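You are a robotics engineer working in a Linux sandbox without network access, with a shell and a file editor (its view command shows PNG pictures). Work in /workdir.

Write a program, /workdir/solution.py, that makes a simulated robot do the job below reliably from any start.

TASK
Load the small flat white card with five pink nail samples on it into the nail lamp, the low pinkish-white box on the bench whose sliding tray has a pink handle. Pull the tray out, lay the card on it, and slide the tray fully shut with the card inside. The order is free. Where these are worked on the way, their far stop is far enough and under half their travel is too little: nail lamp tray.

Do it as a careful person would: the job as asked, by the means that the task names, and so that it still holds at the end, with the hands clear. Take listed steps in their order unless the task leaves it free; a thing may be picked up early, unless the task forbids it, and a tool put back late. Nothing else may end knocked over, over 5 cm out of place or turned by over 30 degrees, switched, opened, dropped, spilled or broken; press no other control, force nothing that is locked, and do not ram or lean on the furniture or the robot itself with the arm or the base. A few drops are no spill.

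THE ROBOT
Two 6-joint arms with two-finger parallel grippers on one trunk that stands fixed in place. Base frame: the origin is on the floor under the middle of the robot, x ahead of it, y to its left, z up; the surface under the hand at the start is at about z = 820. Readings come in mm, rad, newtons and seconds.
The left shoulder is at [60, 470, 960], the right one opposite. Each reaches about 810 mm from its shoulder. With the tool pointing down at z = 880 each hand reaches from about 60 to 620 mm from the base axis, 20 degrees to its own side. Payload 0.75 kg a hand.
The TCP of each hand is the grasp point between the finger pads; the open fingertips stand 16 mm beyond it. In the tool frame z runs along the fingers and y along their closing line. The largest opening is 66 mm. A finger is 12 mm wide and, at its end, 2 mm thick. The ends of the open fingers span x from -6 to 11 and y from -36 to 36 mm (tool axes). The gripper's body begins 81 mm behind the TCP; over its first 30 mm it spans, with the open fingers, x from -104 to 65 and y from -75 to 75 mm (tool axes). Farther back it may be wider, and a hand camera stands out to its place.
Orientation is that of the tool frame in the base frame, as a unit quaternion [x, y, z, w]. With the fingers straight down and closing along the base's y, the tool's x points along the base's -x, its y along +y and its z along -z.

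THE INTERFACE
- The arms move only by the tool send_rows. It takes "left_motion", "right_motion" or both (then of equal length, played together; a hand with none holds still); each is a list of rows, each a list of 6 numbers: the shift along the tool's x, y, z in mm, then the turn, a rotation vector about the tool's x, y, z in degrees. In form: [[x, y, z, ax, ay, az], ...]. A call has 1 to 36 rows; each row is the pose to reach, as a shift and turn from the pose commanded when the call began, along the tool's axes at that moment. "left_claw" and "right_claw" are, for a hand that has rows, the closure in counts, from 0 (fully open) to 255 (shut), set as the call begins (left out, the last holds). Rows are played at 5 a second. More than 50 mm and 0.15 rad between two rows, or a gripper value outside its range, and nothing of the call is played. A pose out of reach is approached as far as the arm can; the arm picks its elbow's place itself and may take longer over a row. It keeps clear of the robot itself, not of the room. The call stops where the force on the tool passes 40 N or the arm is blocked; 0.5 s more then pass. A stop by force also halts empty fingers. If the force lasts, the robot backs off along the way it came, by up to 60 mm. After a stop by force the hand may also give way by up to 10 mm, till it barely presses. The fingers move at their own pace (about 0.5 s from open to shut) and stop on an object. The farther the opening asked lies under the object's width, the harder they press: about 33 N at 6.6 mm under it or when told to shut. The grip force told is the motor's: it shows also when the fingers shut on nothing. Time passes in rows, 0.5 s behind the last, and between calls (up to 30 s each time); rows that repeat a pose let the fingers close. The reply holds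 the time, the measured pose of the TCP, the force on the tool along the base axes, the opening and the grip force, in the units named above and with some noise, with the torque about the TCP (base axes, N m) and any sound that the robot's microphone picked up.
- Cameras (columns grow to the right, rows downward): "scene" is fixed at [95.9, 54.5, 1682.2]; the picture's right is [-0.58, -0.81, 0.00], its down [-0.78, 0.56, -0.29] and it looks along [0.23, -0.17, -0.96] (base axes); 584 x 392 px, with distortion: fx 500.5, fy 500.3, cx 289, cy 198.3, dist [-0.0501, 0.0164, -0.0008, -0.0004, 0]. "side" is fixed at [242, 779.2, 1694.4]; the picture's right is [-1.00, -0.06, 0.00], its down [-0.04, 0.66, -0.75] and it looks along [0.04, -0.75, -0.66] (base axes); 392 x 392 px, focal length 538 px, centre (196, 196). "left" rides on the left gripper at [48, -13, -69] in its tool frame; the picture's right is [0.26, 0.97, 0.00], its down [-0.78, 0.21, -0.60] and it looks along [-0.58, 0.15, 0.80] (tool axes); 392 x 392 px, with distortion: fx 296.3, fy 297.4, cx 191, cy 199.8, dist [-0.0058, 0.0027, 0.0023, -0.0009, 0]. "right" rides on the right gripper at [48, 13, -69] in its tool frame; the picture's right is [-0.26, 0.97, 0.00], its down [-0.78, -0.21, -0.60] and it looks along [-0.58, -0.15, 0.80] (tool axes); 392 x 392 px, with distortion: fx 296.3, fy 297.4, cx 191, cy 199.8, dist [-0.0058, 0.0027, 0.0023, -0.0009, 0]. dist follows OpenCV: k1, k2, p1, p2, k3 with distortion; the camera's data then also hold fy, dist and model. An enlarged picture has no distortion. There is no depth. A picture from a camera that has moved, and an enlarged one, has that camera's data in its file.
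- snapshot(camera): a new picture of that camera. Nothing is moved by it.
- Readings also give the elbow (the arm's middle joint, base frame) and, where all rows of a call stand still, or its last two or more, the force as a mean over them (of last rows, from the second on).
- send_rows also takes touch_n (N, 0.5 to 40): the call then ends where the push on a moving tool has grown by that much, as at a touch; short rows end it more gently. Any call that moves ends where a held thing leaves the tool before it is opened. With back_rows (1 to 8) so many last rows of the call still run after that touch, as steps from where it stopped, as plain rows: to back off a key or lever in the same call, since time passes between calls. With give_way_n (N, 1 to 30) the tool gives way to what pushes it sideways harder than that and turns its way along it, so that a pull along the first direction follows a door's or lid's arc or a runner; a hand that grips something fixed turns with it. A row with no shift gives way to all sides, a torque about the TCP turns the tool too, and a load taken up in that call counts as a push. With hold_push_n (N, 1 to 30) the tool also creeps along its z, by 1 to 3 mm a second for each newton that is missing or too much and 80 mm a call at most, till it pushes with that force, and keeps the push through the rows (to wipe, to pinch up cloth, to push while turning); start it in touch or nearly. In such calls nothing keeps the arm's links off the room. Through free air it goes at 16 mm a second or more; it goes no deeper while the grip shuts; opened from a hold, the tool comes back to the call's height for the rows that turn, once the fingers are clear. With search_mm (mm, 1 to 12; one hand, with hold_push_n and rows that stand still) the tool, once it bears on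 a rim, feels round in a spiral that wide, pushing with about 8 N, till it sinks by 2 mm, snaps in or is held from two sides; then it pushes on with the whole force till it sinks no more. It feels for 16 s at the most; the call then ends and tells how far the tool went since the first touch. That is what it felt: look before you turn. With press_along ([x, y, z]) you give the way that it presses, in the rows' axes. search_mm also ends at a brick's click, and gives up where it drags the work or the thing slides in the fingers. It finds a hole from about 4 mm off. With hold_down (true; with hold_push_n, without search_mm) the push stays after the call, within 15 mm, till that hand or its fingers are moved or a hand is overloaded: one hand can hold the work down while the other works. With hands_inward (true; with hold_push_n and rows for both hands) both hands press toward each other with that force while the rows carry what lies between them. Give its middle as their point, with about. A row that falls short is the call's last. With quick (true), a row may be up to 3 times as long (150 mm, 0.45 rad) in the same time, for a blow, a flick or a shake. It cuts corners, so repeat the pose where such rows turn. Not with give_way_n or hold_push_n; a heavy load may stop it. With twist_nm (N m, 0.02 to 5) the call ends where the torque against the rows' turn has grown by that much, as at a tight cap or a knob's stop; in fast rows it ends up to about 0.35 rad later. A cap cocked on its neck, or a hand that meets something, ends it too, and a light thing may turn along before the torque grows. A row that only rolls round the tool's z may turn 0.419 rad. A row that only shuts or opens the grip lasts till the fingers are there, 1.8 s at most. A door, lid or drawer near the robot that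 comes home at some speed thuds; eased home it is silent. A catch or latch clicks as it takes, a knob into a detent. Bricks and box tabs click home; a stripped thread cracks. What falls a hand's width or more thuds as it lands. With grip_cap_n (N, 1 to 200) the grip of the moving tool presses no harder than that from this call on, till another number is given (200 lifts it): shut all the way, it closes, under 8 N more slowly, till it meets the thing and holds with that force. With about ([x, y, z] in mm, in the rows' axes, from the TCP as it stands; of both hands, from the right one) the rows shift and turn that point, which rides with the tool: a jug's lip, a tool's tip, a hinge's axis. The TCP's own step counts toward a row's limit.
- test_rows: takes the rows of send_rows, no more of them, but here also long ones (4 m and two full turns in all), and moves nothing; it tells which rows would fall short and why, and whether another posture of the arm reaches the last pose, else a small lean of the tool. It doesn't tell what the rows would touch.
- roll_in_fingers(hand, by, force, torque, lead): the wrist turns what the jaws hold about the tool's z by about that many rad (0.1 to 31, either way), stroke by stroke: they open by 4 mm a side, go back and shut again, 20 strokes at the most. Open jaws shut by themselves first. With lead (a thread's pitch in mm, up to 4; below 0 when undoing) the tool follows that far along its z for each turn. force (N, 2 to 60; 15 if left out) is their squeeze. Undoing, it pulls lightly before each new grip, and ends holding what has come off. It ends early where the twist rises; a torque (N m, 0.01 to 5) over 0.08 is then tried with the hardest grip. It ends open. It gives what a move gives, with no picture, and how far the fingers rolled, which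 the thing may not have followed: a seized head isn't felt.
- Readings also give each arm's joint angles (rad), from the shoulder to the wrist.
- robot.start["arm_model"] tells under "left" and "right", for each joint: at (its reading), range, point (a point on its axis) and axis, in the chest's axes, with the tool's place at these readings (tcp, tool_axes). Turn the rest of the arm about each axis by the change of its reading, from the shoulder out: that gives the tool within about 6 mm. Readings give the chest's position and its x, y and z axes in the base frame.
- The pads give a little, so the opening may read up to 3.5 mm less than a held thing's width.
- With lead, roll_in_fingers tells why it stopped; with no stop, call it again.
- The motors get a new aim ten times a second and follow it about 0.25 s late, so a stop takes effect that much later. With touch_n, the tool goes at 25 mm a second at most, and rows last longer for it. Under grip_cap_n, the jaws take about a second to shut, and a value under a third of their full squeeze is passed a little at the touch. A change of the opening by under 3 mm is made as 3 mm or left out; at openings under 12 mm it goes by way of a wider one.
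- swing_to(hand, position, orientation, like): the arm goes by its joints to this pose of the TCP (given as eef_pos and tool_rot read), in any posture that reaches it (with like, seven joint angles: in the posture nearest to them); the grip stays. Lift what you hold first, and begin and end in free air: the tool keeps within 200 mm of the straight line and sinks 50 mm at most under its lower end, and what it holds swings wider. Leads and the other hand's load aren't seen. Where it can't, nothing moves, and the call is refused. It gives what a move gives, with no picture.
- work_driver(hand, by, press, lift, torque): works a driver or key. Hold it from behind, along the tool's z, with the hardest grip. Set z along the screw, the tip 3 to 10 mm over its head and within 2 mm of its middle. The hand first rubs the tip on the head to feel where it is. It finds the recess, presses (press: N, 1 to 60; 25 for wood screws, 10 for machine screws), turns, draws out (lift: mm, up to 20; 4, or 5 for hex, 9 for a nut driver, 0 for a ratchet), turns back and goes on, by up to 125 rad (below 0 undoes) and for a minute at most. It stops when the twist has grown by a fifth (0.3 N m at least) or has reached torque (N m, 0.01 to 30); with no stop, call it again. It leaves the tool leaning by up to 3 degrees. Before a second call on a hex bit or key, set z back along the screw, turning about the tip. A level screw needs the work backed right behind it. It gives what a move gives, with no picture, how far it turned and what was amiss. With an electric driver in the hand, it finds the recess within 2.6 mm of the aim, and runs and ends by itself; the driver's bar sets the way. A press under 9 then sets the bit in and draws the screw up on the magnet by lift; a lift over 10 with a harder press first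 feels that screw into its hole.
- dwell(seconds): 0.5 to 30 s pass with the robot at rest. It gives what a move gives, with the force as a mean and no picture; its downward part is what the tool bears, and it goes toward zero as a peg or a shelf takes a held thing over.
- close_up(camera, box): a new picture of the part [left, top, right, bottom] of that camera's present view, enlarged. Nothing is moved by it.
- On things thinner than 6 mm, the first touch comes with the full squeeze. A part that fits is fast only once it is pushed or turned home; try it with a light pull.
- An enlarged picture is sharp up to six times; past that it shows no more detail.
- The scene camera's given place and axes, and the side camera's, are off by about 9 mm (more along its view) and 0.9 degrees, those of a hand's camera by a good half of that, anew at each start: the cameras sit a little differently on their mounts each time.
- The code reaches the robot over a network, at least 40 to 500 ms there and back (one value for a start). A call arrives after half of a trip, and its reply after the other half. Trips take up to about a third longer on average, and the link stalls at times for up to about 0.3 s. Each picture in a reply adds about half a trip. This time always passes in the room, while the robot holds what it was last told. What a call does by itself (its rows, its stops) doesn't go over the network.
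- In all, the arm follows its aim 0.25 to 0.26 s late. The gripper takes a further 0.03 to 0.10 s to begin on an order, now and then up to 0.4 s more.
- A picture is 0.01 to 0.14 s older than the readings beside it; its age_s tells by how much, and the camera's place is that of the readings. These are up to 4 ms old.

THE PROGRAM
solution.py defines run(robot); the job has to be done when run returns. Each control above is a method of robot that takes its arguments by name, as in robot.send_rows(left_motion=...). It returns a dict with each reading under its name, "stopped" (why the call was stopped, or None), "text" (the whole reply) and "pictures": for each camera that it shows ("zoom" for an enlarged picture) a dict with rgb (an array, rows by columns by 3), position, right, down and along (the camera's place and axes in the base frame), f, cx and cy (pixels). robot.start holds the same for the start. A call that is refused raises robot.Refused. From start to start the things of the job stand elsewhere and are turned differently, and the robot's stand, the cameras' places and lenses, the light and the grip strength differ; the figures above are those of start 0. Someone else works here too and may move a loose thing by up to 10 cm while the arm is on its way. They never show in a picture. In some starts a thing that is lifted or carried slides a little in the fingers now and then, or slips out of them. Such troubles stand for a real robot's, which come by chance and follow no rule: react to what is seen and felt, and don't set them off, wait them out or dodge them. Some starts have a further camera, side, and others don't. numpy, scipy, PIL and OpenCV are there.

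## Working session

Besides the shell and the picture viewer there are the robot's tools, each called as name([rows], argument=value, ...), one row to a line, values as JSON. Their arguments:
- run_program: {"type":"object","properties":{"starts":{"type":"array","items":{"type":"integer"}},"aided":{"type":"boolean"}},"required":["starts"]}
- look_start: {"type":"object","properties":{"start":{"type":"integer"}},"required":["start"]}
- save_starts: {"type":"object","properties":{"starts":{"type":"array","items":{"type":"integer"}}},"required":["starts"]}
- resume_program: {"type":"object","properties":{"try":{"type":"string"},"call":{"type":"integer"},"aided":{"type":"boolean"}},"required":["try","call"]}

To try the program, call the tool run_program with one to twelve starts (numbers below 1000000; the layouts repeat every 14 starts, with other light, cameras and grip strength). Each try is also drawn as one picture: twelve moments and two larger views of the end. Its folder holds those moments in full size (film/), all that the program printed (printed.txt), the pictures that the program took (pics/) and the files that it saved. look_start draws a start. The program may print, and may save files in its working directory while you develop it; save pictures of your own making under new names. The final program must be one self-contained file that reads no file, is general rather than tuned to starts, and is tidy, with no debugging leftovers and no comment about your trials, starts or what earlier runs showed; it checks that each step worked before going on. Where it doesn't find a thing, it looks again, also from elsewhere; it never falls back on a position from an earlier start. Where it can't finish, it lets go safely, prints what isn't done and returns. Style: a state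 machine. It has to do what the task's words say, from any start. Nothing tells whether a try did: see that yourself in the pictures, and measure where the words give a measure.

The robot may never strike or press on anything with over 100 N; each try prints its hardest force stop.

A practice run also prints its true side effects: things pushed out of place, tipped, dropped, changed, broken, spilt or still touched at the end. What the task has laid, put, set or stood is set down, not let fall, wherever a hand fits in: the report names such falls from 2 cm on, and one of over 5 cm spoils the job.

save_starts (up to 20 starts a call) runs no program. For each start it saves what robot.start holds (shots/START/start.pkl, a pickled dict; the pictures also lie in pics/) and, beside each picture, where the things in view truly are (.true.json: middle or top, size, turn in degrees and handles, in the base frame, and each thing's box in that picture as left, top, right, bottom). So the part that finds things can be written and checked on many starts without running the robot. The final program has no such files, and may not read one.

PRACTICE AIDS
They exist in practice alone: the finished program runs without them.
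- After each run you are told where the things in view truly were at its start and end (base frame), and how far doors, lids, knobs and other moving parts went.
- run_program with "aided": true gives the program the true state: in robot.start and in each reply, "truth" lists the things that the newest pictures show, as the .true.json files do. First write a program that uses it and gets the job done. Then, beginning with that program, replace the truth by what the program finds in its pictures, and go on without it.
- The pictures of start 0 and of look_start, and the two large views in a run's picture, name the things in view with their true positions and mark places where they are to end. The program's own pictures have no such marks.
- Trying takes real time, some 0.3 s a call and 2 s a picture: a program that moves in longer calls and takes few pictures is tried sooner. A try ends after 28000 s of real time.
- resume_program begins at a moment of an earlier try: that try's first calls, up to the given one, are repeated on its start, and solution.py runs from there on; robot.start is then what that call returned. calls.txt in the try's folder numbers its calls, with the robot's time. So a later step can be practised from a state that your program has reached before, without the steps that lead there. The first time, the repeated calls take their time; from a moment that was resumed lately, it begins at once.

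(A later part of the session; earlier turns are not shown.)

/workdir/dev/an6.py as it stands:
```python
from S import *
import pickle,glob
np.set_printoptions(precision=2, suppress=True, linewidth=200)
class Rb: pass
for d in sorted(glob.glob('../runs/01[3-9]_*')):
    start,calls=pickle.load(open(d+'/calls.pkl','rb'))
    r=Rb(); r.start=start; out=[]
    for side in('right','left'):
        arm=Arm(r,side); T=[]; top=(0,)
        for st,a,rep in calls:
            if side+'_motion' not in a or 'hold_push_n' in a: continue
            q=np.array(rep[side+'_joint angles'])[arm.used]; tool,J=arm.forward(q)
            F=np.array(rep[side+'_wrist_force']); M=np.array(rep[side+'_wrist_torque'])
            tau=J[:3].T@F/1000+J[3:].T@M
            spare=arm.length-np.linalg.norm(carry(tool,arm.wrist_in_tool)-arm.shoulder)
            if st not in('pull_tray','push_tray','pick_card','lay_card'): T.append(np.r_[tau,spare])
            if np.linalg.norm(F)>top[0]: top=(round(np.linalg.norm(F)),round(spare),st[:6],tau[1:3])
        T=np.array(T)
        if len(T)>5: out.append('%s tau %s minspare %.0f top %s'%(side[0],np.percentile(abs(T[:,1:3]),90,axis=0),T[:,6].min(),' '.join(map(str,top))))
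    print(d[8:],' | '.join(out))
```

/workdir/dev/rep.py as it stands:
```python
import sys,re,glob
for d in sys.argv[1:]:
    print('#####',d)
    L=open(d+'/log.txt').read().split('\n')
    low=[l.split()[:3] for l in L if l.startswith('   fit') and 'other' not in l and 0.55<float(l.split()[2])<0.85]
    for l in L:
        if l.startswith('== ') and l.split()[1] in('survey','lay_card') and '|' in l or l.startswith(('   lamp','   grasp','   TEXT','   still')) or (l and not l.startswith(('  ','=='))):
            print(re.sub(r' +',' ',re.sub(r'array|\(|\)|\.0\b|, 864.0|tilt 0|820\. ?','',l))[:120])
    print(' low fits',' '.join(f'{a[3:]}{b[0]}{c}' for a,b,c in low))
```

run_program(starts=[112,113,119,125,200,201,202,203,204,205,206,207])

```text
start 112: the program ran to its end; ended at 307 s after 158 calls; force stops 0; side effects: none; picture: runs/017_start112/film.png
truly, at the start (base frame, mm): nail lamp tray middle [551.0, 50.0, 831.0], slid to 0.0 (shut 0.0, open 115.0); nail sample card middle [312.0, -202.0, 823.0], turned 63.0 degrees; nail lamp bed top [555.0, 50.0, 832.0], turned -90.0 degrees; squeegee middle [360.0, 260.0, 832.0], turned 90.0 degrees; folded glasses middle [550.0, 230.0, 841.0], turned -82.0 degrees; nail lamp start button middle [535.0, 0.0, 909.0], slid to -0.0 (shut 0.0, open 2.0); nail lamp middle [570.0, 50.0, 864.0], turned -90.0 degrees; glass cleaner spray middle [430.0, 425.0, 955.0], turned -30.0 degrees; glass cleaner spray trigger middle [398.0, 443.0, 1045.0], turned to -0.0 degrees (shut 0.0, open 20.0); tap aerator middle [550.0, 380.0, 827.0], turned -90.0 degrees; mouth guard middle [634.0, 343.0, 826.0], turned -60.0 degrees; wax tablet middle [620.0, -220.0, 829.0], turned -90.0 degrees; ultrasonic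 cleaner start button middle [711.0, 305.0, 871.0], slid to -0.0 (shut 0.0, open 2.0); wax tablet middle [620.0, -280.0, 829.0], turned -90.0 degrees; nails drawer middle [504.0, 247.0, 621.0], slid to 0.0 (shut 0.0, open 495.0); gold ring middle [610.0, 430.0, 823.0], turned -90.0 degrees
truly, at the end (base frame, mm): nail lamp tray middle [554.0, 52.0, 831.0], slid to 0.0 (shut 0.0, open 115.0); nail sample card middle [553.0, 43.0, 835.0], turned 28.0 degrees; nail lamp bed top [558.0, 52.0, 832.0], turned -92.0 degrees; glass cleaner spray trigger middle [398.0, 443.0, 1045.0], turned to -0.0 degrees (shut 0.0, open 20.0); glass cleaner spray middle [430.0, 425.0, 955.0], turned -30.0 degrees; gel brush middle [360.0, -750.0, 825.0], turned 90.0 degrees; squeegee middle [360.0, 260.0, 832.0], turned 90.0 degrees; battery tester test button middle [545.0, -464.0, 839.0], slid to -0.0 (shut 0.0, open 2.0); battery tester middle [545.0, -407.0, 829.0], turned -90.0 degrees; electric toothbrush button middle [605.0, -550.0, 920.0], slid to -0.0 (shut 0.0, open 2.0); nail gel pot middle [360.0, -850.0, 830.0], turned 90.0 degrees
truly, parts that move: nail lamp tray slides from 0 (shut) to 115 (open) mm: 0 at the start, 0 to 115 on the way, 0 at the end; nail lamp start button slides from 0 (shut) to 2 (open) mm: -0 at the start, -0 to -0 on the way, -0 at the end; glass cleaner spray trigger turns from 0 (shut) to 20 (open) degrees: -0 at the start, -0 to -0 on the way, -0 at the end; ultrasonic cleaner start button slides from 0 (shut) to 2 (open) mm: -0 at the start, -0 to -0 on the way, -0 at the end; nails drawer slides from 0 (shut) to 495 (open) mm: 0 at the start, 0 to 0 on the way, 0 at the end; battery tester test button slides from 0 (shut) to 2 (open)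 mm: -0 at the start, -0 to -0 on the way, -0 at the end; wax warmer dial turns from 0 (shut) to 160 (open) degrees: 0 at the start, 0 to 0 on the way, 0 at the end; wax warmer lid turns from 0 (shut) to 100 (open) degrees: -0 at the start, -0 to -0 on the way, -0 at the end
Done: the card is in the lamp and the tray is shut.

start 113: the program ran to its end; ended at 255 s after 139 calls; force stops 0; side effects: none; picture: runs/017_start113/film.png
truly, at the start (base frame, mm): nail lamp tray middle [551.0, 100.0, 831.0], slid to 0.0 (shut 0.0, open 115.0); nail sample card middle [425.0, -180.0, 823.0], turned -127.0 degrees; squeegee middle [360.0, 310.0, 832.0], turned 90.0 degrees; folded glasses middle [550.0, 280.0, 841.0], turned -82.0 degrees; nail lamp start button middle [535.0, 50.0, 909.0], slid to -0.0 (shut 0.0, open 2.0); glass cleaner spray middle [430.0, 475.0, 955.0], turned -30.0 degrees; nail lamp middle [570.0, 100.0, 864.0], turned -90.0 degrees; tap aerator middle [550.0, 430.0, 827.0], turned -90.0 degrees; wax tablet middle [620.0, -170.0, 829.0], turned -90.0 degrees; wax tablet middle [620.0, -230.0, 829.0], turned -90.0 degrees; mouth guard middle [634.0, 393.0, 826.0], turned -60.0 degrees; ultrasonic cleaner start button middle [711.0, 355.0, 871.0], slid to -0.0 (shut 0.0, open 2.0); battery tester middle [545.0, -357.0, 829.0], turned -90.0 degrees; dental drawer middle [513.0, -200.0, 656.0], slid to 0.0 (shut 0.0, open 495.0); rechargeable battery middle [630.0, -310.0, 845.0], turned -90.0 degrees; wax warmer dial middle [703.0, -160.0, 860.0], turned to 0.0 degrees (shut 0.0, open 160.0)
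truly, at the end (base frame, mm): nail lamp tray middle [560.0, 98.0, 831.0], slid to 0.0 (shut 0.0, open 115.0); nail sample card middle [559.0, 90.0, 835.0], turned -137.0 degrees; nail lamp bed top [564.0, 98.0, 832.0], turned -89.0 degrees; glass cleaner spray middle [430.0, 475.0, 955.0], turned -30.0 degrees; squeegee middle [360.0, 310.0, 832.0], turned 90.0 degrees; gel brush middle [360.0, -700.0, 825.0], turned 90.0 degrees; nail gel pot middle [360.0, -800.0, 830.0], turned 90.0 degrees; battery tester test button middle [545.0, -414.0, 839.0], slid to -0.0 (shut 0.0, open 2.0); electric toothbrush button middle [605.0, -500.0, 920.0], slid to -0.0 (shut 0.0, open 2.0); tap aerator middle [550.0, 430.0, 827.0], turned -90.0 degrees; battery tester middle [545.0, -357.0, 829.0], turned -90.0 degrees
truly, parts that move: nail lamp tray slides from 0 (shut) to 115 (open) mm: 0 at the start, 0 to 115 on the way, 0 at the end; nail lamp start button slides from 0 (shut) to 2 (open) mm: -0 at the start, -0 to -0 on the way, -0 at the end; ultrasonic cleaner start button slides from 0 (shut) to 2 (open) mm: -0 at the start, -0 to -0 on the way, -0 at the end; dental drawer slides from 0 (shut) to 495 (open) mm: 0 at the start, 0 to 0 on the way, 0 at the end; wax warmer dial turns from 0 (shut) to 160 (open) degrees: 0 at the start, 0 to 0 on the way, 0 at the end; nails drawer slides from 0 (shut) to 495 (open) mm: 0 at the start, 0 to 0 on the way, 0 at the end; ultrasonic cleaner lid turns from 0 (shut) to 100 (open) degrees: -0 at the start, -0 to -0 on the way, -0 at the end; wax warmer lid turns from 0 (shut) to 100 (open) degrees: -0 at the start, -0 to -0 on the way, -0 at the end
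Done: the card is in the lamp and the tray is shut.

start 119: the program ran to its end; ended at 282 s after 169 calls; force stops 0; side effects: none; picture: runs/017_start119/film.png
truly, at the start (base frame, mm): nail lamp tray middle [551.0, 50.0, 831.0], slid to 0.0 (shut 0.0, open 115.0); nail sample card middle [271.0, -170.0, 823.0], turned -146.0 degrees; nail lamp bed top [555.0, 50.0, 832.0], turned -90.0 degrees; squeegee middle [360.0, 260.0, 832.0], turned 90.0 degrees; folded glasses middle [550.0, 230.0, 841.0], turned -82.0 degrees; glass cleaner spray trigger middle [398.0, 443.0, 1045.0], turned to -0.0 degrees (shut 0.0, open 20.0); glass cleaner spray middle [430.0, 425.0, 955.0], turned -30.0 degrees; nail lamp start button middle [535.0, 0.0, 909.0], slid to -0.0 (shut 0.0, open 2.0); nail lamp middle [570.0, 50.0, 864.0], turned -90.0 degrees; tap aerator middle [550.0, 380.0, 827.0], turned -90.0 degrees; mouth guard middle [634.0, 343.0, 826.0], turned -60.0 degrees; wax tablet middle [620.0, -220.0, 829.0], turned -90.0 degrees; ultrasonic cleaner start button middle [711.0, 305.0, 871.0], slid to -0.0 (shut 0.0, open 2.0); wax tablet middle [620.0, -280.0, 829.0], turned -90.0 degrees; nails drawer middle [504.0, 247.0, 621.0], slid to 0.0 (shut 0.0, open 495.0); battery tester middle [545.0, -407.0, 829.0], turned -90.0 degrees
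truly, at the end (base frame, mm): nail lamp tray middle [557.0, 50.0, 831.0], slid to 0.0 (shut 0.0, open 115.0); nail sample card middle [561.0, 40.0, 835.0], turned -139.0 degrees; nail lamp bed top [561.0, 50.0, 832.0], turned -91.0 degrees; glass cleaner spray trigger middle [398.0, 443.0, 1045.0], turned to -0.0 degrees (shut 0.0, open 20.0); glass cleaner spray middle [430.0, 425.0, 955.0], turned -30.0 degrees; squeegee middle [360.0, 260.0, 832.0], turned 90.0 degrees; gel brush middle [360.0, -750.0, 825.0], turned 90.0 degrees; battery tester test button middle [545.0, -464.0, 839.0], slid to -0.0 (shut 0.0, open 2.0); electric toothbrush button middle [605.0, -550.0, 920.0], slid to -0.0 (shut 0.0, open 2.0); battery tester middle [545.0, -407.0, 829.0], turned -90.0 degrees
truly, parts that move: nail lamp tray slides from 0 (shut) to 115 (open) mm: 0 at the start, 0 to 115 on the way, 0 at the end; glass cleaner spray trigger turns from 0 (shut) to 20 (open) degrees: -0 at the start, -0 to -0 on the way, -0 at the end; nail lamp start button slides from 0 (shut) to 2 (open) mm: -0 at the start, -0 to -0 on the way, -0 at the end; ultrasonic cleaner start button slides from 0 (shut) to 2 (open) mm: -0 at the start, -0 to -0 on the way, -0 at the end; nails drawer slides from 0 (shut) to 495 (open) mm: 0 at the start, 0 to 0 on the way, 0 at the end; battery tester test button slides from 0 (shut) to 2 (open) mm: -0 at the start, -0 to -0 on the way, -0 at the end; wax warmer dial turns from 0 (shut) to 160 (open) degrees: 0 at the start, 0 to 0 on the way, 0 at the end; wax warmer lid turns from 0 (shut) to 100 (open) degrees: -0 at the start, -0 to -0 on the way, -0 at the end
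approach_card: the right hand's camera does not see the card
Done: the card is in the lamp and the tray is shut.

start 125: the program ran to its end; ended at 230 s after 138 calls; force stops 0; side effects: none; picture: runs/017_start125/film.png
truly, at the start (base frame, mm): nail lamp tray middle [601.0, 0.0, 831.0], slid to 0.0 (shut 0.0, open 115.0); nail sample card middle [538.0, -304.0, 823.0], turned -117.0 degrees; nail lamp bed top [605.0, 0.0, 832.0], turned -90.0 degrees; squeegee middle [410.0, 210.0, 832.0], turned 90.0 degrees; nail lamp start button middle [585.0, -50.0, 909.0], slid to -0.0 (shut 0.0, open 2.0); folded glasses middle [600.0, 180.0, 841.0], turned -82.0 degrees; nail lamp middle [620.0, 0.0, 864.0], turned -90.0 degrees; glass cleaner spray middle [480.0, 375.0, 955.0], turned -30.0 degrees; wax tablet middle [670.0, -270.0, 829.0], turned -90.0 degrees; wax tablet middle [670.0, -330.0, 829.0], turned -90.0 degrees; battery tester middle [595.0, -457.0, 829.0], turned -90.0 degrees; battery tester test button middle [595.0, -514.0, 839.0], slid to -0.0 (shut 0.0, open 2.0); rechargeable battery middle [680.0, -410.0, 845.0], turned -90.0 degrees; rechargeable battery middle [680.0, -445.0, 845.0], turned -90.0 degrees; mouth guard middle [684.0, 293.0, 826.0], turned -60.0 degrees; wax warmer dial middle [753.0, -260.0, 860.0], turned to 0.0 degrees (shut 0.0, open 160.0)
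truly, at the end (base frame, mm): nail lamp tray middle [599.0, 4.0, 831.0], slid to 0.0 (shut 0.0, open 115.0); nail sample card middle [604.0, -3.0, 835.0], turned -143.0 degrees; squeegee middle [410.0, 210.0, 832.0], turned 90.0 degrees; gel brush middle [410.0, -800.0, 825.0], turned 90.0 degrees
truly, parts that move: nail lamp tray slides from 0 (shut) to 115 (open) mm: 0 at the start, 0 to 115 on the way, 0 at the end; nail lamp start button slides from 0 (shut) to 2 (open) mm: -0 at the start, -0 to -0 on the way, -0 at the end; battery tester test button slides from 0 (shut) to 2 (open) mm: -0 at the start, -0 to -0 on the way, -0 at the end; wax warmer dial turns from 0 (shut) to 160 (open) degrees: 0 at the start, 0 to 0 on the way, 0 at the end; ultrasonic cleaner start button slides from 0 (shut) to 2 (open) mm: -0 at the start, -0 to -0 on the way, -0 at the end; wax warmer lid turns from 0 (shut) to 100 (open) degrees: -0 at the start, -0 to -0 on the way, -0 at the end; battery tester minus spring slides from 0 (shut) to 3 (open) mm: -0 at the start, -0 to -0 on the way, -0 at the end
Done: the card is in the lamp and the tray is shut.

start 200: the program ran to its end; ended at 375 s after 168 calls; force stops 0; side effects: none; picture: runs/017_start200/film.png
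truly, at the start (base frame, mm): nail lamp tray middle [551.0, 50.0, 831.0], slid to 0.0 (shut 0.0, open 115.0); nail sample card middle [374.0, -283.0, 823.0], turned -59.0 degrees; nail lamp bed top [555.0, 50.0, 832.0], turned -90.0 degrees; battery tester minus spring middle [545.0, -345.0, 829.0], slid to -0.0 (shut 0.0, open 3.0); squeegee middle [360.0, 260.0, 832.0], turned 90.0 degrees; wax tablet middle [620.0, -220.0, 829.0], turned -90.0 degrees; wax tablet middle [620.0, -280.0, 829.0], turned -90.0 degrees; nail lamp start button middle [535.0, 0.0, 909.0], slid to -0.0 (shut 0.0, open 2.0); battery tester middle [545.0, -407.0, 829.0], turned -90.0 degrees; rechargeable battery middle [630.0, -360.0, 845.0], turned -90.0 degrees; rechargeable battery middle [630.0, -395.0, 845.0], turned -90.0 degrees; wax warmer dial middle [703.0, -210.0, 860.0], turned to 0.0 degrees (shut 0.0, open 160.0); rechargeable battery middle [630.0, -430.0, 845.0], turned -90.0 degrees; glass cleaner spray trigger middle [398.0, 443.0, 1045.0], turned to -0.0 degrees (shut 0.0, open 20.0); nail lamp middle [570.0, 50.0, 864.0], turned -90.0 degrees; folded glasses middle [550.0, 230.0, 841.0], turned -82.0 degrees
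truly, at the end (base frame, mm): nail lamp tray middle [548.0, 42.0, 831.0], slid to 0.0 (shut 0.0, open 115.0); nail sample card middle [551.0, 33.0, 835.0], turned 29.0 degrees; nail lamp bed top [552.0, 42.0, 832.0], turned -91.0 degrees; glass cleaner spray trigger middle [398.0, 443.0, 1045.0], turned to -0.0 degrees (shut 0.0, open 20.0); glass cleaner spray middle [430.0, 425.0, 955.0], turned -30.0 degrees; gel brush middle [360.0, -750.0, 825.0], turned 90.0 degrees; squeegee middle [360.0, 260.0, 832.0], turned 90.0 degrees; battery tester test button middle [545.0, -464.0, 839.0], slid to -0.0 (shut 0.0, open 2.0); electric toothbrush button middle [605.0, -550.0, 920.0], slid to -0.0 (shut 0.0, open 2.0); battery tester middle [545.0, -407.0, 829.0], turned -90.0 degrees; nail gel pot middle [360.0, -850.0, 830.0], turned 90.0 degrees
truly, parts that move: nail lamp tray slides from 0 (shut) to 115 (open) mm: 0 at the start, 0 to 115 on the way, 0 at the end; battery tester minus spring slides from 0 (shut) to 3 (open) mm: -0 at the start, -0 to -0 on the way, -0 at the end; nail lamp start button slides from 0 (shut) to 2 (open) mm: -0 at the start, -0 to -0 on the way, -0 at the end; wax warmer dial turns from 0 (shut) to 160 (open) degrees: 0 at the start, 0 to 0 on the way, 0 at the end; glass cleaner spray trigger turns from 0 (shut) to 20 (open) degrees: -0 at the start, -0 to -0 on the way, -0 at the end; battery tester test button slides from 0 (shut) to 2 (open) mm: -0 at the start, -0 to -0 on the way, -0 at the end; electric toothbrush button slides from 0 (shut) to 2 (open) mm: -0 at the start, -0 to -0 on the way, -0 at the end; wax warmer lid turns from 0 (shut) to 100 (open) degrees: -0 at the start, -0 to -0 on the way, -0 at the end
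approach_card: the right hand's camera does not see the card
Done: the card is in the lamp and the tray is shut.

start 201: the program ran to its end; ended at 307 s after 181 calls; force stops 0; side effects: none; picture: runs/017_start201/film.png
truly, at the start (base frame, mm): nail lamp tray middle [551.0, 50.0, 831.0], slid to 0.0 (shut 0.0, open 115.0); nail sample card middle [354.0, -266.0, 823.0], turned -68.0 degrees; nail lamp start button middle [535.0, 0.0, 909.0], slid to -0.0 (shut 0.0, open 2.0); squeegee middle [360.0, 260.0, 832.0], turned 90.0 degrees; nail lamp middle [570.0, 50.0, 864.0], turned -90.0 degrees; folded glasses middle [550.0, 230.0, 841.0], turned -82.0 degrees; battery tester minus spring middle [545.0, -345.0, 829.0], slid to -0.0 (shut 0.0, open 3.0); wax tablet middle [620.0, -220.0, 829.0], turned -90.0 degrees; wax tablet middle [620.0, -280.0, 829.0], turned -90.0 degrees; battery tester middle [545.0, -407.0, 829.0], turned -90.0 degrees; glass cleaner spray middle [430.0, 425.0, 955.0], turned -30.0 degrees; rechargeable battery middle [630.0, -360.0, 845.0], turned -90.0 degrees; rechargeable battery middle [630.0, -395.0, 845.0], turned -90.0 degrees; wax warmer dial middle [703.0, -210.0, 860.0], turned to 0.0 degrees (shut 0.0, open 160.0); rechargeable battery middle [630.0, -430.0, 845.0], turned -90.0 degrees; dental drawer middle [514.0, -250.0, 656.0], slid to 0.0 (shut 0.0, open 495.0)
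truly, at the end (base frame, mm): nail lamp tray middle [555.0, 52.0, 831.0], slid to 0.0 (shut 0.0, open 115.0); nail sample card middle [558.0, 43.0, 835.0], turned -150.0 degrees; nail lamp bed top [559.0, 52.0, 832.0], turned -91.0 degrees; glass cleaner spray middle [430.0, 425.0, 955.0], turned -30.0 degrees; squeegee middle [360.0, 260.0, 832.0], turned 90.0 degrees; gel brush middle [360.0, -750.0, 825.0], turned 90.0 degrees; battery tester middle [545.0, -407.0, 829.0], turned -90.0 degrees; electric toothbrush button middle [605.0, -550.0, 920.0], slid to -0.0 (shut 0.0, open 2.0); nail gel pot middle [360.0, -850.0, 830.0], turned 90.0 degrees
truly, parts that move: nail lamp tray slides from 0 (shut) to 115 (open) mm: 0 at the start, 0 to 115 on the way, 0 at the end; nail lamp start button slides from 0 (shut) to 2 (open) mm: -0 at the start, -0 to -0 on the way, -0 at the end; battery tester minus spring slides from 0 (shut) to 3 (open) mm: -0 at the start, -0 to -0 on the way, -0 at the end; wax warmer dial turns from 0 (shut) to 160 (open) degrees: 0 at the start, 0 to 0 on the way, 0 at the end; dental drawer slides from 0 (shut) to 495 (open) mm: 0 at the start, 0 to 0 on the way, 0 at the end; battery tester test button slides from 0 (shut) to 2 (open) mm: -0 at the start, -0 to -0 on the way, -0 at the end; electric toothbrush button slides from 0 (shut) to 2 (open) mm: -0 at the start, -0 to -0 on the way, -0 at the end; wax warmer lid turns from 0 (shut) to 100 (open) degrees: -0 at the start, -0 to -0 on the way, -0 at the end
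pick_card: the card is not between the fingers
Done: the card is in the lamp and the tray is shut.

start 202: the program ran to its end; ended at 289 s after 163 calls; force stops 0; side effects: none; picture: runs/017_start202/film.png
truly, at the start (base frame, mm): nail lamp tray middle [551.0, 50.0, 831.0], slid to 0.0 (shut 0.0, open 115.0); nail sample card middle [458.0, -227.0, 823.0], turned -62.0 degrees; nail lamp bed top [555.0, 50.0, 832.0], turned -90.0 degrees; nail lamp start button middle [535.0, 0.0, 909.0], slid to -0.0 (shut 0.0, open 2.0); glass cleaner spray trigger middle [398.0, 443.0, 1045.0], turned to -0.0 degrees (shut 0.0, open 20.0); glass cleaner spray middle [430.0, 425.0, 955.0], turned -30.0 degrees; nail lamp middle [570.0, 50.0, 864.0], turned -90.0 degrees; wax tablet middle [620.0, -220.0, 829.0], turned -90.0 degrees; wax tablet middle [620.0, -280.0, 829.0], turned -90.0 degrees; battery tester middle [545.0, -407.0, 829.0], turned -90.0 degrees; rechargeable battery middle [630.0, -360.0, 845.0], turned -90.0 degrees; wax warmer dial middle [703.0, -210.0, 860.0], turned to 0.0 degrees (shut 0.0, open 160.0); tap aerator middle [550.0, 380.0, 827.0], turned -90.0 degrees; battery tester test button middle [545.0, -464.0, 839.0], slid to -0.0 (shut 0.0, open 2.0); rechargeable battery middle [630.0, -395.0, 845.0], turned -90.0 degrees
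truly, at the end (base frame, mm): nail lamp tray middle [555.0, 51.0, 831.0], slid to 0.0 (shut 0.0, open 115.0); nail sample card middle [556.0, 42.0, 835.0], turned 29.0 degrees; nail lamp bed top [559.0, 51.0, 832.0], turned -91.0 degrees; glass cleaner spray trigger middle [398.0, 443.0, 1045.0], turned to -0.0 degrees (shut 0.0, open 20.0); glass cleaner spray middle [430.0, 425.0, 955.0], turned -30.0 degrees; squeegee middle [360.0, 260.0, 832.0], turned 90.0 degrees; gel brush middle [360.0, -750.0, 825.0], turned 90.0 degrees; battery tester test button middle [545.0, -464.0, 839.0], slid to -0.0 (shut 0.0, open 2.0); battery tester middle [545.0, -407.0, 829.0], turned -90.0 degrees; electric toothbrush button middle [605.0, -550.0, 920.0], slid to -0.0 (shut 0.0, open 2.0)
truly, parts that move: nail lamp tray slides from 0 (shut) to 115 (open) mm: 0 at the start, 0 to 115 on the way, 0 at the end; nail lamp start button slides from 0 (shut) to 2 (open) mm: -0 at the start, -0 to -0 on the way, -0 at the end; glass cleaner spray trigger turns from 0 (shut) to 20 (open) degrees: -0 at the start, -0 to -0 on the way, -0 at the end; wax warmer dial turns from 0 (shut) to 160 (open) degrees: 0 at the start, 0 to 0 on the way, 0 at the end; battery tester test button slides from 0 (shut) to 2 (open) mm: -0 at the start, -0 to -0 on the way, -0 at the end; wax warmer lid turns from 0 (shut) to 100 (open) degrees: -0 at the start, -0 to -0 on the way, -0 at the end; dental drawer slides from 0 (shut) to 495 (open) mm: 0 at the start, 0 to 0 on the way, 0 at the end; nails drawer slides from 0 (shut) to 495 (open) mm: 0 at the start, 0 to 0 on the way, 0 at the end
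approach_card: the right hand's camera does not see the card
Done: the card is in the lamp and the tray is shut.

start 203: the program ran to its end; ended at 461 s after 254 calls; force stops 0; side effects: none; picture: runs/017_start203/film.png
truly, at the start (base frame, mm): nail lamp tray middle [551.0, 50.0, 831.0], slid to 0.0 (shut 0.0, open 115.0); nail sample card middle [271.0, -170.0, 823.0], turned -146.0 degrees; nail lamp bed top [555.0, 50.0, 832.0], turned -90.0 degrees; squeegee middle [360.0, 260.0, 832.0], turned 90.0 degrees; folded glasses middle [550.0, 230.0, 841.0], turned -82.0 degrees; glass cleaner spray trigger middle [398.0, 443.0, 1045.0], turned to -0.0 degrees (shut 0.0, open 20.0); glass cleaner spray middle [430.0, 425.0, 955.0], turned -30.0 degrees; nail lamp start button middle [535.0, 0.0, 909.0], slid to -0.0 (shut 0.0, open 2.0); nail lamp middle [570.0, 50.0, 864.0], turned -90.0 degrees; tap aerator middle [550.0, 380.0, 827.0], turned -90.0 degrees; wax tablet middle [620.0, -220.0, 829.0], turned -90.0 degrees; wax tablet middle [620.0, -280.0, 829.0], turned -90.0 degrees; battery tester middle [545.0, -407.0, 829.0], turned -90.0 degrees; mouth guard middle [634.0, 343.0, 826.0], turned -60.0 degrees; rechargeable battery middle [630.0, -360.0, 845.0], turned -90.0 degrees; battery tester test button middle [545.0, -464.0, 839.0], slid to -0.0 (shut 0.0, open 2.0)
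truly, at the end (base frame, mm): nail lamp tray middle [552.0, 38.0, 831.0], slid to 0.0 (shut 0.0, open 115.0); nail sample card middle [554.0, 29.0, 835.0], turned -150.0 degrees; nail lamp bed top [556.0, 38.0, 832.0], turned -94.0 degrees; glass cleaner spray trigger middle [398.0, 443.0, 1045.0], turned to -0.0 degrees (shut 0.0, open 20.0); glass cleaner spray middle [430.0, 425.0, 955.0], turned -30.0 degrees; squeegee middle [360.0, 260.0, 832.0], turned 90.0 degrees; gel brush middle [360.0, -750.0, 825.0], turned 90.0 degrees; battery tester test button middle [545.0, -464.0, 839.0], slid to -0.0 (shut 0.0, open 2.0); electric toothbrush button middle [605.0, -550.0, 920.0], slid to -0.0 (shut 0.0, open 2.0); battery tester middle [545.0, -407.0, 829.0], turned -90.0 degrees; tap aerator middle [550.0, 380.0, 827.0], turned -90.0 degrees
truly, parts that move: nail lamp tray slides from 0 (shut) to 115 (open) mm: 0 at the start, 0 to 115 on the way, 0 at the end; glass cleaner spray trigger turns from 0 (shut) to 20 (open) degrees: -0 at the start, -0 to -0 on the way, -0 at the end; nail lamp start button slides from 0 (shut) to 2 (open) mm: -0 at the start, -0 to -0 on the way, -0 at the end; battery tester test button slides from 0 (shut) to 2 (open) mm: -0 at the start, -0 to -0 on the way, -0 at the end; ultrasonic cleaner start button slides from 0 (shut) to 2 (open) mm: -0 at the start, -0 to -0 on the way, -0 at the end; nails drawer slides from 0 (shut) to 495 (open) mm: 0 at the start, 0 to 0 on the way, 0 at the end; wax warmer dial turns from 0 (shut) to 160 (open) degrees: 0 at the start, 0 to 0 on the way, 0 at the end; wax warmer lid turns from 0 (shut) to 100 (open) degrees: -0 at the start, -0 to -0 on the way, -0 at the end
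carry_card: stopped in row 11 (right hand): the held thing left the tool; the commanded pose is now the measured one
push_tray: the card is no longer seen in its place
Done: the card is in the lamp and the tray is shut.

start 204: the program ran to its end; ended at 318 s after 188 calls; force stops 0; side effects: none; picture: runs/017_start204/film.png
truly, at the start (base frame, mm): nail lamp tray middle [551.0, 50.0, 831.0], slid to 0.0 (shut 0.0, open 115.0); nail sample card middle [391.0, -3.0, 823.0], turned 179.0 degrees; squeegee middle [360.0, 260.0, 832.0], turned 90.0 degrees; nail lamp start button middle [535.0, 0.0, 909.0], slid to -0.0 (shut 0.0, open 2.0); glass cleaner spray trigger middle [398.0, 443.0, 1045.0], turned to -0.0 degrees (shut 0.0, open 20.0); glass cleaner spray middle [430.0, 425.0, 955.0], turned -30.0 degrees; folded glasses middle [550.0, 230.0, 841.0], turned -82.0 degrees; nail lamp middle [570.0, 50.0, 864.0], turned -90.0 degrees; tap aerator middle [550.0, 380.0, 827.0], turned -90.0 degrees; wax tablet middle [620.0, -220.0, 829.0], turned -90.0 degrees; wax tablet middle [620.0, -280.0, 829.0], turned -90.0 degrees; mouth guard middle [634.0, 343.0, 826.0], turned -60.0 degrees; gold ring middle [610.0, 430.0, 823.0], turned -90.0 degrees; ultrasonic cleaner start button middle [711.0, 305.0, 871.0], slid to -0.0 (shut 0.0, open 2.0); wax warmer dial middle [703.0, -210.0, 860.0], turned to 0.0 degrees (shut 0.0, open 160.0); battery tester middle [545.0, -407.0, 829.0], turned -90.0 degrees
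truly, at the end (base frame, mm): nail lamp tray middle [550.0, 45.0, 831.0], slid to 0.0 (shut 0.0, open 115.0); nail sample card middle [554.0, 35.0, 835.0], turned -153.0 degrees; nail lamp bed top [554.0, 45.0, 832.0], turned -95.0 degrees; glass cleaner spray trigger middle [398.0, 443.0, 1045.0], turned to -0.0 degrees (shut 0.0, open 20.0); glass cleaner spray middle [430.0, 425.0, 955.0], turned -30.0 degrees; gel brush middle [360.0, -750.0, 825.0], turned 90.0 degrees; squeegee middle [360.0, 260.0, 832.0], turned 90.0 degrees; battery tester test button middle [545.0, -464.0, 839.0], slid to -0.0 (shut 0.0, open 2.0); electric toothbrush button middle [605.0, -550.0, 920.0], slid to -0.0 (shut 0.0, open 2.0); battery tester middle [545.0, -407.0, 829.0], turned -90.0 degrees
truly, parts that move: nail lamp tray slides from 0 (shut) to 115 (open) mm: 0 at the start, 0 to 115 on the way, 0 at the end; nail lamp start button slides from 0 (shut) to 2 (open) mm: -0 at the start, -0 to -0 on the way, -0 at the end; glass cleaner spray trigger turns from 0 (shut) to 20 (open) degrees: -0 at the start, -0 to -0 on the way, -0 at the end; ultrasonic cleaner start button slides from 0 (shut) to 2 (open) mm: -0 at the start, -0 to -0 on the way, -0 at the end; wax warmer dial turns from 0 (shut) to 160 (open) degrees: 0 at the start, 0 to 0 on the way, 0 at the end; battery tester test button slides from 0 (shut) to 2 (open) mm: -0 at the start, -0 to -0 on the way, -0 at the end; wax warmer lid turns from 0 (shut) to 100 (open) degrees: -0 at the start, -0 to -0 on the way, -0 at the end; electric toothbrush button slides from 0 (shut) to 2 (open) mm: -0 at the start, -0 to -0 on the way, -0 at the end
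approach_card: the right hand's camera does not see the card
Done: the card is in the lamp and the tray is shut.

start 205: the program ran to its end; ended at 256 s after 153 calls; force stops 0; side effects: none; picture: runs/017_start205/film.png
truly, at the start (base frame, mm): nail lamp tray middle [551.0, 50.0, 831.0], slid to 0.0 (shut 0.0, open 115.0); nail sample card middle [452.0, -133.0, 823.0], turned -138.0 degrees; nail lamp bed top [555.0, 50.0, 832.0], turned -90.0 degrees; squeegee middle [360.0, 260.0, 832.0], turned 90.0 degrees; nail lamp start button middle [535.0, 0.0, 909.0], slid to -0.0 (shut 0.0, open 2.0); nail lamp middle [570.0, 50.0, 864.0], turned -90.0 degrees; folded glasses middle [550.0, 230.0, 841.0], turned -82.0 degrees; glass cleaner spray middle [430.0, 425.0, 955.0], turned -30.0 degrees; wax tablet middle [620.0, -220.0, 829.0], turned -90.0 degrees; wax tablet middle [620.0, -280.0, 829.0], turned -90.0 degrees; tap aerator middle [550.0, 380.0, 827.0], turned -90.0 degrees; wax warmer dial middle [703.0, -210.0, 860.0], turned to 0.0 degrees (shut 0.0, open 160.0); battery tester middle [545.0, -407.0, 829.0], turned -90.0 degrees; mouth guard middle [634.0, 343.0, 826.0], turned -60.0 degrees; nail lamp plug middle [728.0, -28.0, 836.0], turned 100.0 degrees; ultrasonic cleaner start button middle [711.0, 305.0, 871.0], slid to -0.0 (shut 0.0, open 2.0)
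truly, at the end (base frame, mm): nail lamp tray middle [553.0, 52.0, 831.0], slid to 0.0 (shut 0.0, open 115.0); nail sample card middle [553.0, 43.0, 835.0], turned -152.0 degrees; nail lamp bed top [557.0, 52.0, 832.0], turned -91.0 degrees; glass cleaner spray trigger middle [398.0, 443.0, 1045.0], turned to -0.0 degrees (shut 0.0, open 20.0); glass cleaner spray middle [430.0, 425.0, 955.0], turned -30.0 degrees; squeegee middle [360.0, 260.0, 832.0], turned 90.0 degrees; gel brush middle [360.0, -750.0, 825.0], turned 90.0 degrees; battery tester test button middle [545.0, -464.0, 839.0], slid to -0.0 (shut 0.0, open 2.0); electric toothbrush button middle [605.0, -550.0, 920.0], slid to -0.0 (shut 0.0, open 2.0); battery tester middle [545.0, -407.0, 829.0], turned -90.0 degrees; nail gel pot middle [360.0, -850.0, 830.0], turned 90.0 degrees; tap aerator middle [550.0, 380.0, 827.0], turned -90.0 degrees
truly, parts that move: nail lamp tray slides from 0 (shut) to 115 (open) mm: 0 at the start, 0 to 115 on the way, 0 at the end; nail lamp start button slides from 0 (shut) to 2 (open) mm: -0 at the start, -0 to -0 on the way, -0 at the end; wax warmer dial turns from 0 (shut) to 160 (open) degrees: 0 at the start, 0 to 0 on the way, 0 at the end; ultrasonic cleaner start button slides from 0 (shut) to 2 (open) mm: -0 at the start, -0 to -0 on the way, -0 at the end; glass cleaner spray trigger turns from 0 (shut) to 20 (open) degrees: -0 at the start, -0 to -0 on the way, -0 at the end; wax warmer lid turns from 0 (shut) to 100 (open) degrees: -0 at the start, -0 to -0 on the way, -0 at the end; battery tester test button slides from 0 (shut) to 2 (open) mm: -0 at the start, -0 to -0 on the way, -0 at the end; electric toothbrush button slides from 0 (shut) to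 2 (open) mm: -0 at the start, -0 to -0 on the way, -0 at the end
Done: the card is in the lamp and the tray is shut.

start 206: the program ran to its end; ended at 302 s after 141 calls; force stops 0; side effects: none; picture: runs/017_start206/film.png
truly, at the start (base frame, mm): nail lamp tray middle [551.0, 50.0, 831.0], slid to 0.0 (shut 0.0, open 115.0); nail sample card middle [409.0, -92.0, 823.0], turned -35.0 degrees; squeegee middle [360.0, 260.0, 832.0], turned 90.0 degrees; nail lamp start button middle [535.0, 0.0, 909.0], slid to -0.0 (shut 0.0, open 2.0); folded glasses middle [550.0, 230.0, 841.0], turned -82.0 degrees; nail lamp middle [570.0, 50.0, 864.0], turned -90.0 degrees; glass cleaner spray middle [430.0, 425.0, 955.0], turned -30.0 degrees; tap aerator middle [550.0, 380.0, 827.0], turned -90.0 degrees; wax tablet middle [620.0, -220.0, 829.0], turned -90.0 degrees; wax tablet middle [620.0, -280.0, 829.0], turned -90.0 degrees; mouth guard middle [634.0, 343.0, 826.0], turned -60.0 degrees; wax warmer dial middle [703.0, -210.0, 860.0], turned to 0.0 degrees (shut 0.0, open 160.0); battery tester middle [545.0, -407.0, 829.0], turned -90.0 degrees; rechargeable battery middle [630.0, -360.0, 845.0], turned -90.0 degrees; ultrasonic cleaner start button middle [711.0, 305.0, 871.0], slid to -0.0 (shut 0.0, open 2.0)
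truly, at the end (base frame, mm): nail lamp tray middle [551.0, 45.0, 831.0], slid to 0.0 (shut 0.0, open 115.0); nail sample card middle [554.0, 35.0, 835.0], turned 28.0 degrees; nail lamp bed top [555.0, 45.0, 832.0], turned -93.0 degrees; glass cleaner spray trigger middle [398.0, 443.0, 1045.0], turned to -0.0 degrees (shut 0.0, open 20.0); glass cleaner spray middle [430.0, 425.0, 955.0], turned -30.0 degrees; squeegee middle [360.0, 260.0, 832.0], turned 90.0 degrees; gel brush middle [360.0, -750.0, 825.0], turned 90.0 degrees; battery tester test button middle [545.0, -464.0, 839.0], slid to -0.0 (shut 0.0, open 2.0); battery tester middle [545.0, -407.0, 829.0], turned -90.0 degrees; electric toothbrush button middle [605.0, -550.0, 920.0], slid to -0.0 (shut 0.0, open 2.0)
truly, parts that move: nail lamp tray slides from 0 (shut) to 115 (open) mm: 0 at the start, 0 to 115 on the way, 0 at the end; nail lamp start button slides from 0 (shut) to 2 (open) mm: -0 at the start, -0 to -0 on the way, -0 at the end; wax warmer dial turns from 0 (shut) to 160 (open) degrees: 0 at the start, 0 to 0 on the way, 0 at the end; ultrasonic cleaner start button slides from 0 (shut) to 2 (open) mm: -0 at the start, -0 to -0 on the way, -0 at the end; battery tester test button slides from 0 (shut) to 2 (open) mm: -0 at the start, -0 to -0 on the way, -0 at the end; glass cleaner spray trigger turns from 0 (shut) to 20 (open) degrees: -0 at the start, -0 to -0 on the way, -0 at the end; wax warmer lid turns from 0 (shut) to 100 (open) degrees: -0 at the start, -0 to -0 on the way, -0 at the end; electric toothbrush button slides from 0 (shut) to 2 (open) mm: -0 at the start, -0 to -0 on the way, -0 at the end
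Done: the card is in the lamp and the tray is shut.

start 207: the program ran to its end; ended at 295 s after 172 calls; force stops 0; side effects: none; picture: runs/017_start207/film.png
truly, at the start (base frame, mm): nail lamp tray middle [601.0, 50.0, 831.0], slid to 0.0 (shut 0.0, open 115.0); nail sample card middle [421.0, -39.0, 823.0], turned 44.0 degrees; nail lamp bed top [605.0, 50.0, 832.0], turned -90.0 degrees; squeegee middle [410.0, 260.0, 832.0], turned 90.0 degrees; nail lamp start button middle [585.0, 0.0, 909.0], slid to -0.0 (shut 0.0, open 2.0); glass cleaner spray trigger middle [448.0, 443.0, 1045.0], turned to -0.0 degrees (shut 0.0, open 20.0); glass cleaner spray middle [480.0, 425.0, 955.0], turned -30.0 degrees; folded glasses middle [600.0, 230.0, 841.0], turned -82.0 degrees; nail lamp middle [620.0, 50.0, 864.0], turned -90.0 degrees; wax tablet middle [670.0, -220.0, 829.0], turned -90.0 degrees; wax tablet middle [670.0, -280.0, 829.0], turned -90.0 degrees; tap aerator middle [600.0, 380.0, 827.0], turned -90.0 degrees
truly, at the end (base frame, mm): nail lamp tray middle [610.0, 48.0, 831.0], slid to 0.0 (shut 0.0, open 115.0); nail sample card middle [609.0, 41.0, 835.0], turned 38.0 degrees; nail lamp bed top [614.0, 48.0, 832.0], turned -90.0 degrees; glass cleaner spray trigger middle [448.0, 443.0, 1045.0], turned to -0.0 degrees (shut 0.0, open 20.0); glass cleaner spray middle [480.0, 425.0, 955.0], turned -30.0 degrees; squeegee middle [410.0, 260.0, 832.0], turned 90.0 degrees; gel brush middle [410.0, -750.0, 825.0], turned 90.0 degrees
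truly, parts that move: nail lamp tray slides from 0 (shut) to 115 (open) mm: 0 at the start, 0 to 115 on the way, 0 at the end; nail lamp start button slides from 0 (shut) to 2 (open) mm: -0 at the start, -0 to -0 on the way, -0 at the end; glass cleaner spray trigger turns from 0 (shut) to 20 (open) degrees: -0 at the start, -0 to -0 on the way, -0 at the end; wax warmer dial turns from 0 (shut) to 160 (open) degrees: 0 at the start, 0 to 0 on the way, 0 at the end; battery tester test button slides from 0 (shut) to 2 (open) mm: -0 at the start, -0 to -0 on the way, -0 at the end; ultrasonic cleaner start button slides from 0 (shut) to 2 (open) mm: -0 at the start, -0 to -0 on the way, -0 at the end
Done: the card is in the lamp and the tray is shut.
```

```bash
cd /workdir; python3 dev/rep.py runs/017_start{119,200,201,202,203,204,205} | grep -v still_there; for d in runs/017_*; do echo $d $(python3 dev/rep.py $d | grep 'low fits'); done; grep -v '^   fit' runs/017_start201/log.txt | awk '/== pick_card/{g=1} g; g&&/== survey/{exit}' | cut -c1-230
```

```text
##### runs/017_start119
 lamp [488.4 48. ] -0.3 travel 0 card [ 279.5, -169.1, ], 33 False
 grasp right lean 25 spot [443.4 48.3 832. ] steady_lamp 
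 lamp [488.1 48.7 ] -0.5 travel 114.7 card [ 279.5, -169.1, ], 33 False
 grasp right lean 25 spot [443.4 49.1 832. ] gauge_tray pick_card
approach_card: the right hand's camera does not see the card
 lamp [488.1 48.7 ] -0.5 travel 114.7 card [ 306. , -229.5, ], 33 False
 grasp right lean 20 spot [443.5 49.1 832. ] gauge_tray pick_card
 lamp [489.4 46.7 ] 0.2 travel 114.2 card [449.6, 36.1, 832. ], 41 True
 lamp [494.2 48.7 ] -1 travel 0.1 card None True
Done: the card is in the lamp and the tray is shut.
 low fits #71C0.83 #77H0.58
##### runs/017_start200
 lamp [485.9 47.4 ] -0.1 travel 0 card [ 378.4, -285.2, ], -60 False
 grasp right lean 25 spot [440.9 47.5 832. ] steady_lamp 
 lamp [482.4 45.7 ] -1.1 travel 113.4 card [ 378.4, -285.2, ], -60 False
 grasp right lean 25 spot [438.4 46.6 832. ] gauge_tray pick_card
approach_card: the right hand's camera does not see the card
 lamp [482.5 45.7 ] -1.1 travel 113.7 card [ 441.3, -245.7, ], -61 False
 grasp right lean 25 spot [438.5 46.6 832. ] gauge_tray pick_card
 lamp [484.3 40.5 ] 0.7 travel 113.4 card [442. , 30.9, 832. ], 31 True
 lamp [482.9 40.4 ] -0.9 travel -0.1 card None True
Done: the card is in the lamp and the tray is shut.
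 low fits 
##### runs/017_start201
 lamp [486.5 69.9 ] -0.6 travel 0 card [ 355.4, -249.3, ], -69 False
 grasp right lean 30 spot [441.5 70.4 832. ] steady_lamp 
 lamp [485.8 71.5 ] -0.8 travel 114.2 card [ 355.5, -249.3, ], -69 False
 grasp right lean 30 spot [441.6 72.2 832. ] gauge_tray pick_card
pick_card: the card is not between the fingers
 lamp [485.8 71.5 ] -0.8 travel 114.1 card [ 355.5, -249.3, ], -69 False
 grasp right lean 30 spot [441.7 72.2 832. ] gauge_tray pick_card
 lamp [485.6 71.3 ] -0.8 travel 114.1 card [442.8, 62.8, 832. ], 31 True
 lamp [490.2 73.5 ] -1.9 travel -0 card None True
Done: the card is in the lamp and the tray is shut.
 low fits #68C0.81
##### runs/017_start202
 lamp [486.2 57.8 ] -0.2 travel 0 card [ 461.7, -219.4, ], -62 False
 grasp right lean 30 spot [441.2 57.9 832. ] steady_lamp 
 lamp [485.8 58.4 ] -0.4 travel 114.1 card [ 461.7, -219.4, ], -62 False
 grasp right lean 30 spot [441.7 58.7 832. ] gauge_tray pick_card
approach_card: the right hand's camera does not see the card
 lamp [485.8 58.4 ] -0.4 travel 114.2 card [ 518.2, -194.9, ], -62 False
 grasp right lean 30 spot [441.7 58.7 832. ] gauge_tray pick_card
 lamp [485.8 58.4 ] -0.4 travel 114.1 card [441. , 50.6, 832. ], 30 True
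 lamp [490. 60. ] -1.5 travel 0 card None True
Done: the card is in the lamp and the tray is shut.
 low fits 
##### runs/017_start203
 lamp [447.5 63.5 ] -0.1 travel 0 card [ 239.9, -154.5, ], 34 False
 grasp right lean 25 spot [402.5 63.6 832. ] steady_lamp 
 lamp [447.2 58.7 ] -0.5 travel 113.6 card [ 239.9, -154.5, ], 34 False
 grasp right lean 20 spot [403.2 59.1 832. ] gauge_tray pick_card
carry_card: stopped in row 11 right hand: the held thing left the tool; the commanded pose is now the measured one
 lamp [447.1 58.7 ] -0.5 travel 113.5 card [ 368.9, -102.8, ], 32 False
 grasp right lean 20 spot [403.1 59.1 832. ] gauge_tray pick_card
 lamp [447.1 58.7 ] -0.5 travel 113.5 card [407.3, 50.5, 832. ], 33 True
push_tray: the card is no longer seen in its place
 lamp [445.3 56.1 ] -1.1 travel 113.5 card [427.3, 79. , 832. ], 32 False
 grasp right lean 25 spot [401.3 57. 832. ] gauge_tray pick_card
 lamp [445.3 56.6 ] -1.2 travel 113.4 card [402.5, 48.5, 832. ], 33 True
 lamp [448.5 56.4 ] -3.9 travel -0 card None True
Done: the card is in the lamp and the tray is shut.
 low fits #56C0.72 #71C0.83
##### runs/017_start204
 lamp [470.6 50.2 ] -0.4 travel 0 card [378.8, -3.2, ], -1 False
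 grasp right lean 15 spot [ 379.2 -139.2 ] approach_card pick_card
approach_card: the right hand's camera does not see the card
 lamp [470.8 50.1 ] -0.5 travel 0.2 card [315.3, 28.3, ], -1 False
 grasp right lean 15 spot [ 379.1 -139.1 ] approach_card pick_card
 lamp [470.5 50.2 ] -0.4 travel -0.2 card [ 365.6, -146.9, ], 46 False
 grasp right lean 25 spot [425.5 50.5 832. ] steady_lamp pick_card
 lamp [468.2 49.7 ] -1.6 travel 113.9 card [ 365.6, -146.9, ], 46 False
 grasp right lean 25 spot [424.2 50.9 832. ] gauge_tray pick_card
 lamp [468.4 49.9 ] -1.8 travel 114.1 card [426.8, 39.8, 832. ], 30 True
 lamp [470.1 50.6 ] -5.3 travel -0.2 card None True
Done: the card is in the lamp and the tray is shut.
 low fits #58C0.81
##### runs/017_start205
 lamp [499.8 47.4 ] -0.3 travel 0 card [ 470. , -139.2, ], 41 False
 grasp right lean 30 spot [454.8 47.7 832. ] steady_lamp 
 lamp [497.8 49.9 ] -0.7 travel 113.6 card [ 470. , -139.2, ], 41 False
 grasp right lean 30 spot [453.8 50.4 832. ] gauge_tray pick_card
 lamp [497.8 49.7 ] -0.6 travel 113.6 card [452.4, 40.2, 832. ], 29 True
 lamp [501.6 51.2 ] -1.5 travel -0 card None True
Done: the card is in the lamp and the tray is shut.
 low fits #6C0.64 #7C0.80 #34C0.58 #48C0.84
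runs/017_start112 low fits #63C0.83 #88C0.75 #89C0.75 #90C0.74
runs/017_start113 low fits #22H0.81 #35C0.83 #41H0.81
runs/017_start119 low fits #71C0.83 #77H0.58
runs/017_start125 low fits
runs/017_start200 low fits
runs/017_start201 low fits #68C0.81
runs/017_start202 low fits
runs/017_start203 low fits #56C0.72 #71C0.83
runs/017_start204 low fits #58C0.81
runs/017_start205 low fits #6C0.64 #7C0.80 #34C0.58 #48C0.84
runs/017_start206 low fits #2H0.84 #23H0.84 #37C0.81 #49C0.66 #50C0.66 #51C0.66 #61H0.84
runs/017_start207 low fits #20L0.83
== pick_card 
   send r tip [ 355.9 -249.1  820. ] len 24 left [-0.4  4.2 -2.1] [-0.2 -0.1 -0. ] F [6.4, -4.4, 12.2] w 65.9 t 126.6  
   send r tip [ 355.9 -249.1  820. ] len 5 left [-0.9  4.1 -2. ] [ 0.1 -0.1  0.1] F [-8.9, -17.2, 18.8] w 65.9 t 127.7  
   grip r (255, 10.0) 51.8 7.7
pick_card: the card is not between the fingers
== let_go 
   grip r (0,) 65.9 1.3
   send r tip [ 361.3 -248.9  847.9] len 25 left [ 6.9 -1.5  7.1] [ 0.3 -1.  -1.2] F [-3.3, -0.7, -10.0] w 65.6 t 138.1  
   send r tip [ 361.3 -248.9  847.9] len 10 left [0.3 0.7 0.1] [ 0.2 -0.2  0.3] F [-2.9, -0.3, -9.7] w 65.6 t 139.3  
   send r tip [ 368.3 -270.6  949.1] len 104 left [0.1 0.2 0.3] [-0.1  0.1 -0.1] F [-1.3, 1.1, -9.5] w 65.6 t 141.5  
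   send r tip [ 181.2 -381.4 1065. ] len 236 left [1.1 0.5 1. ] [-0.2  0.8 -0. ] F [1.1, -0.8, -9.6] w 65.6 t 144.8  
   send r tip [ 204.3 -511.5 1065. ] len 134 left [ 0.8 -0.3 -0.8] [-0.2 -0.3  0.2] F [-6.9, 4.0, -7.5] w 65.6 t 147.4  
== survey 
```

```bash
cd /workdir; for d in runs/01[6-7]_*; do echo -n "${d#runs/01?_start}:"; awk '/^== take_handle/{f=1;n=0;next} /^==/{if(f)printf "%d ",n; f=0} f&&/send/{n++}' $d/log.txt; grep -m1 'grip . (255, 20' $d/log.txt | awk '{printf "w%s; ",$5}'; done; echo; grep -h 'TEXT' runs/017_*/log.txt | sort | uniq -c; cd dev; sed -i "s/01\[3-9\]_\*/017_*/" an6.py; python3 an6.py | sed 's/tau \[[^]]*\]//g'
```

```text
100:5 w59.6; 101:5 w59.8; 102:5 w59.5; 103:9 w59.5; 104:5 w59.7; 106:5 w59.6; 107:5 w59.4; 108:5 w59.8; 109:5 w59.7; 110:9 w59.6; 112:5 w59.6; 113:5 w59.7; 119:5 w59.6; 125:5 w59.5; 200:5 w59.3; 201:5 w58.9; 202:5 w59.6; 203:5 w59.7; 204:5 w59.7; 205:9 w59.5; 206:5 w59.4; 207:5 w59.5; 
017_start112 r  minspare 27 top 22 66 steady [0.72 4.65] | l  minspare 85 top 23 97 push_t [1.63 6.34]
017_start113 r  minspare 19 top 34 21 carry_ [3.05 7.01] | l  minspare 119 top 23 121 push_t [1.34 6.38]
017_start119 r  minspare 4 top 32 16 carry_ [3.46 6.81] | l  minspare 82 top 25 83 push_t [1.77 6.56]
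017_start125 r  minspare 16 top 33 41 push_t [1.35 6.24] | l  minspare 33 top 26 39 steady [1.83 5.58]
017_start200 r  minspare 27 top 30 27 steady [2.72 6.41] | l  minspare 77 top 29 76 push_t [2.3  7.57]
017_start201 r  minspare 43 top 28 43 steady [3.09 7.29] | l  minspare 83 top 22 91 push_t [0.35 5.23]
017_start202 r  minspare 15 top 32 15 approa [2.88 6.13] | l  minspare 84 top 23 95 push_t [1.43 6.22]
017_start203 r  minspare 7 top 31 15 steady [3.38 6.35] | l  minspare 80 top 25 83 push_t [1.51 6.31]
017_start204 r  minspare 19 top 31 27 steady [2.57 6.56] | l  minspare 84 top 25 88 push_t [1.3  6.23]
017_start205 r  minspare 44 top 30 46 steady [3.03 7.69] | l  minspare 80 top 23 98 push_t [1.   5.84]
017_start206 r  minspare 27 top 29 38 carry_ [2.85 6.95] | l  minspare 85 top 23 91 push_t [1.32 6.08]
017_start207 r  minspare 7 top 31 15 carry_ [3.35 6.41] | l  minspare 55 top 26 53 push_t [1.49 5.76]
```

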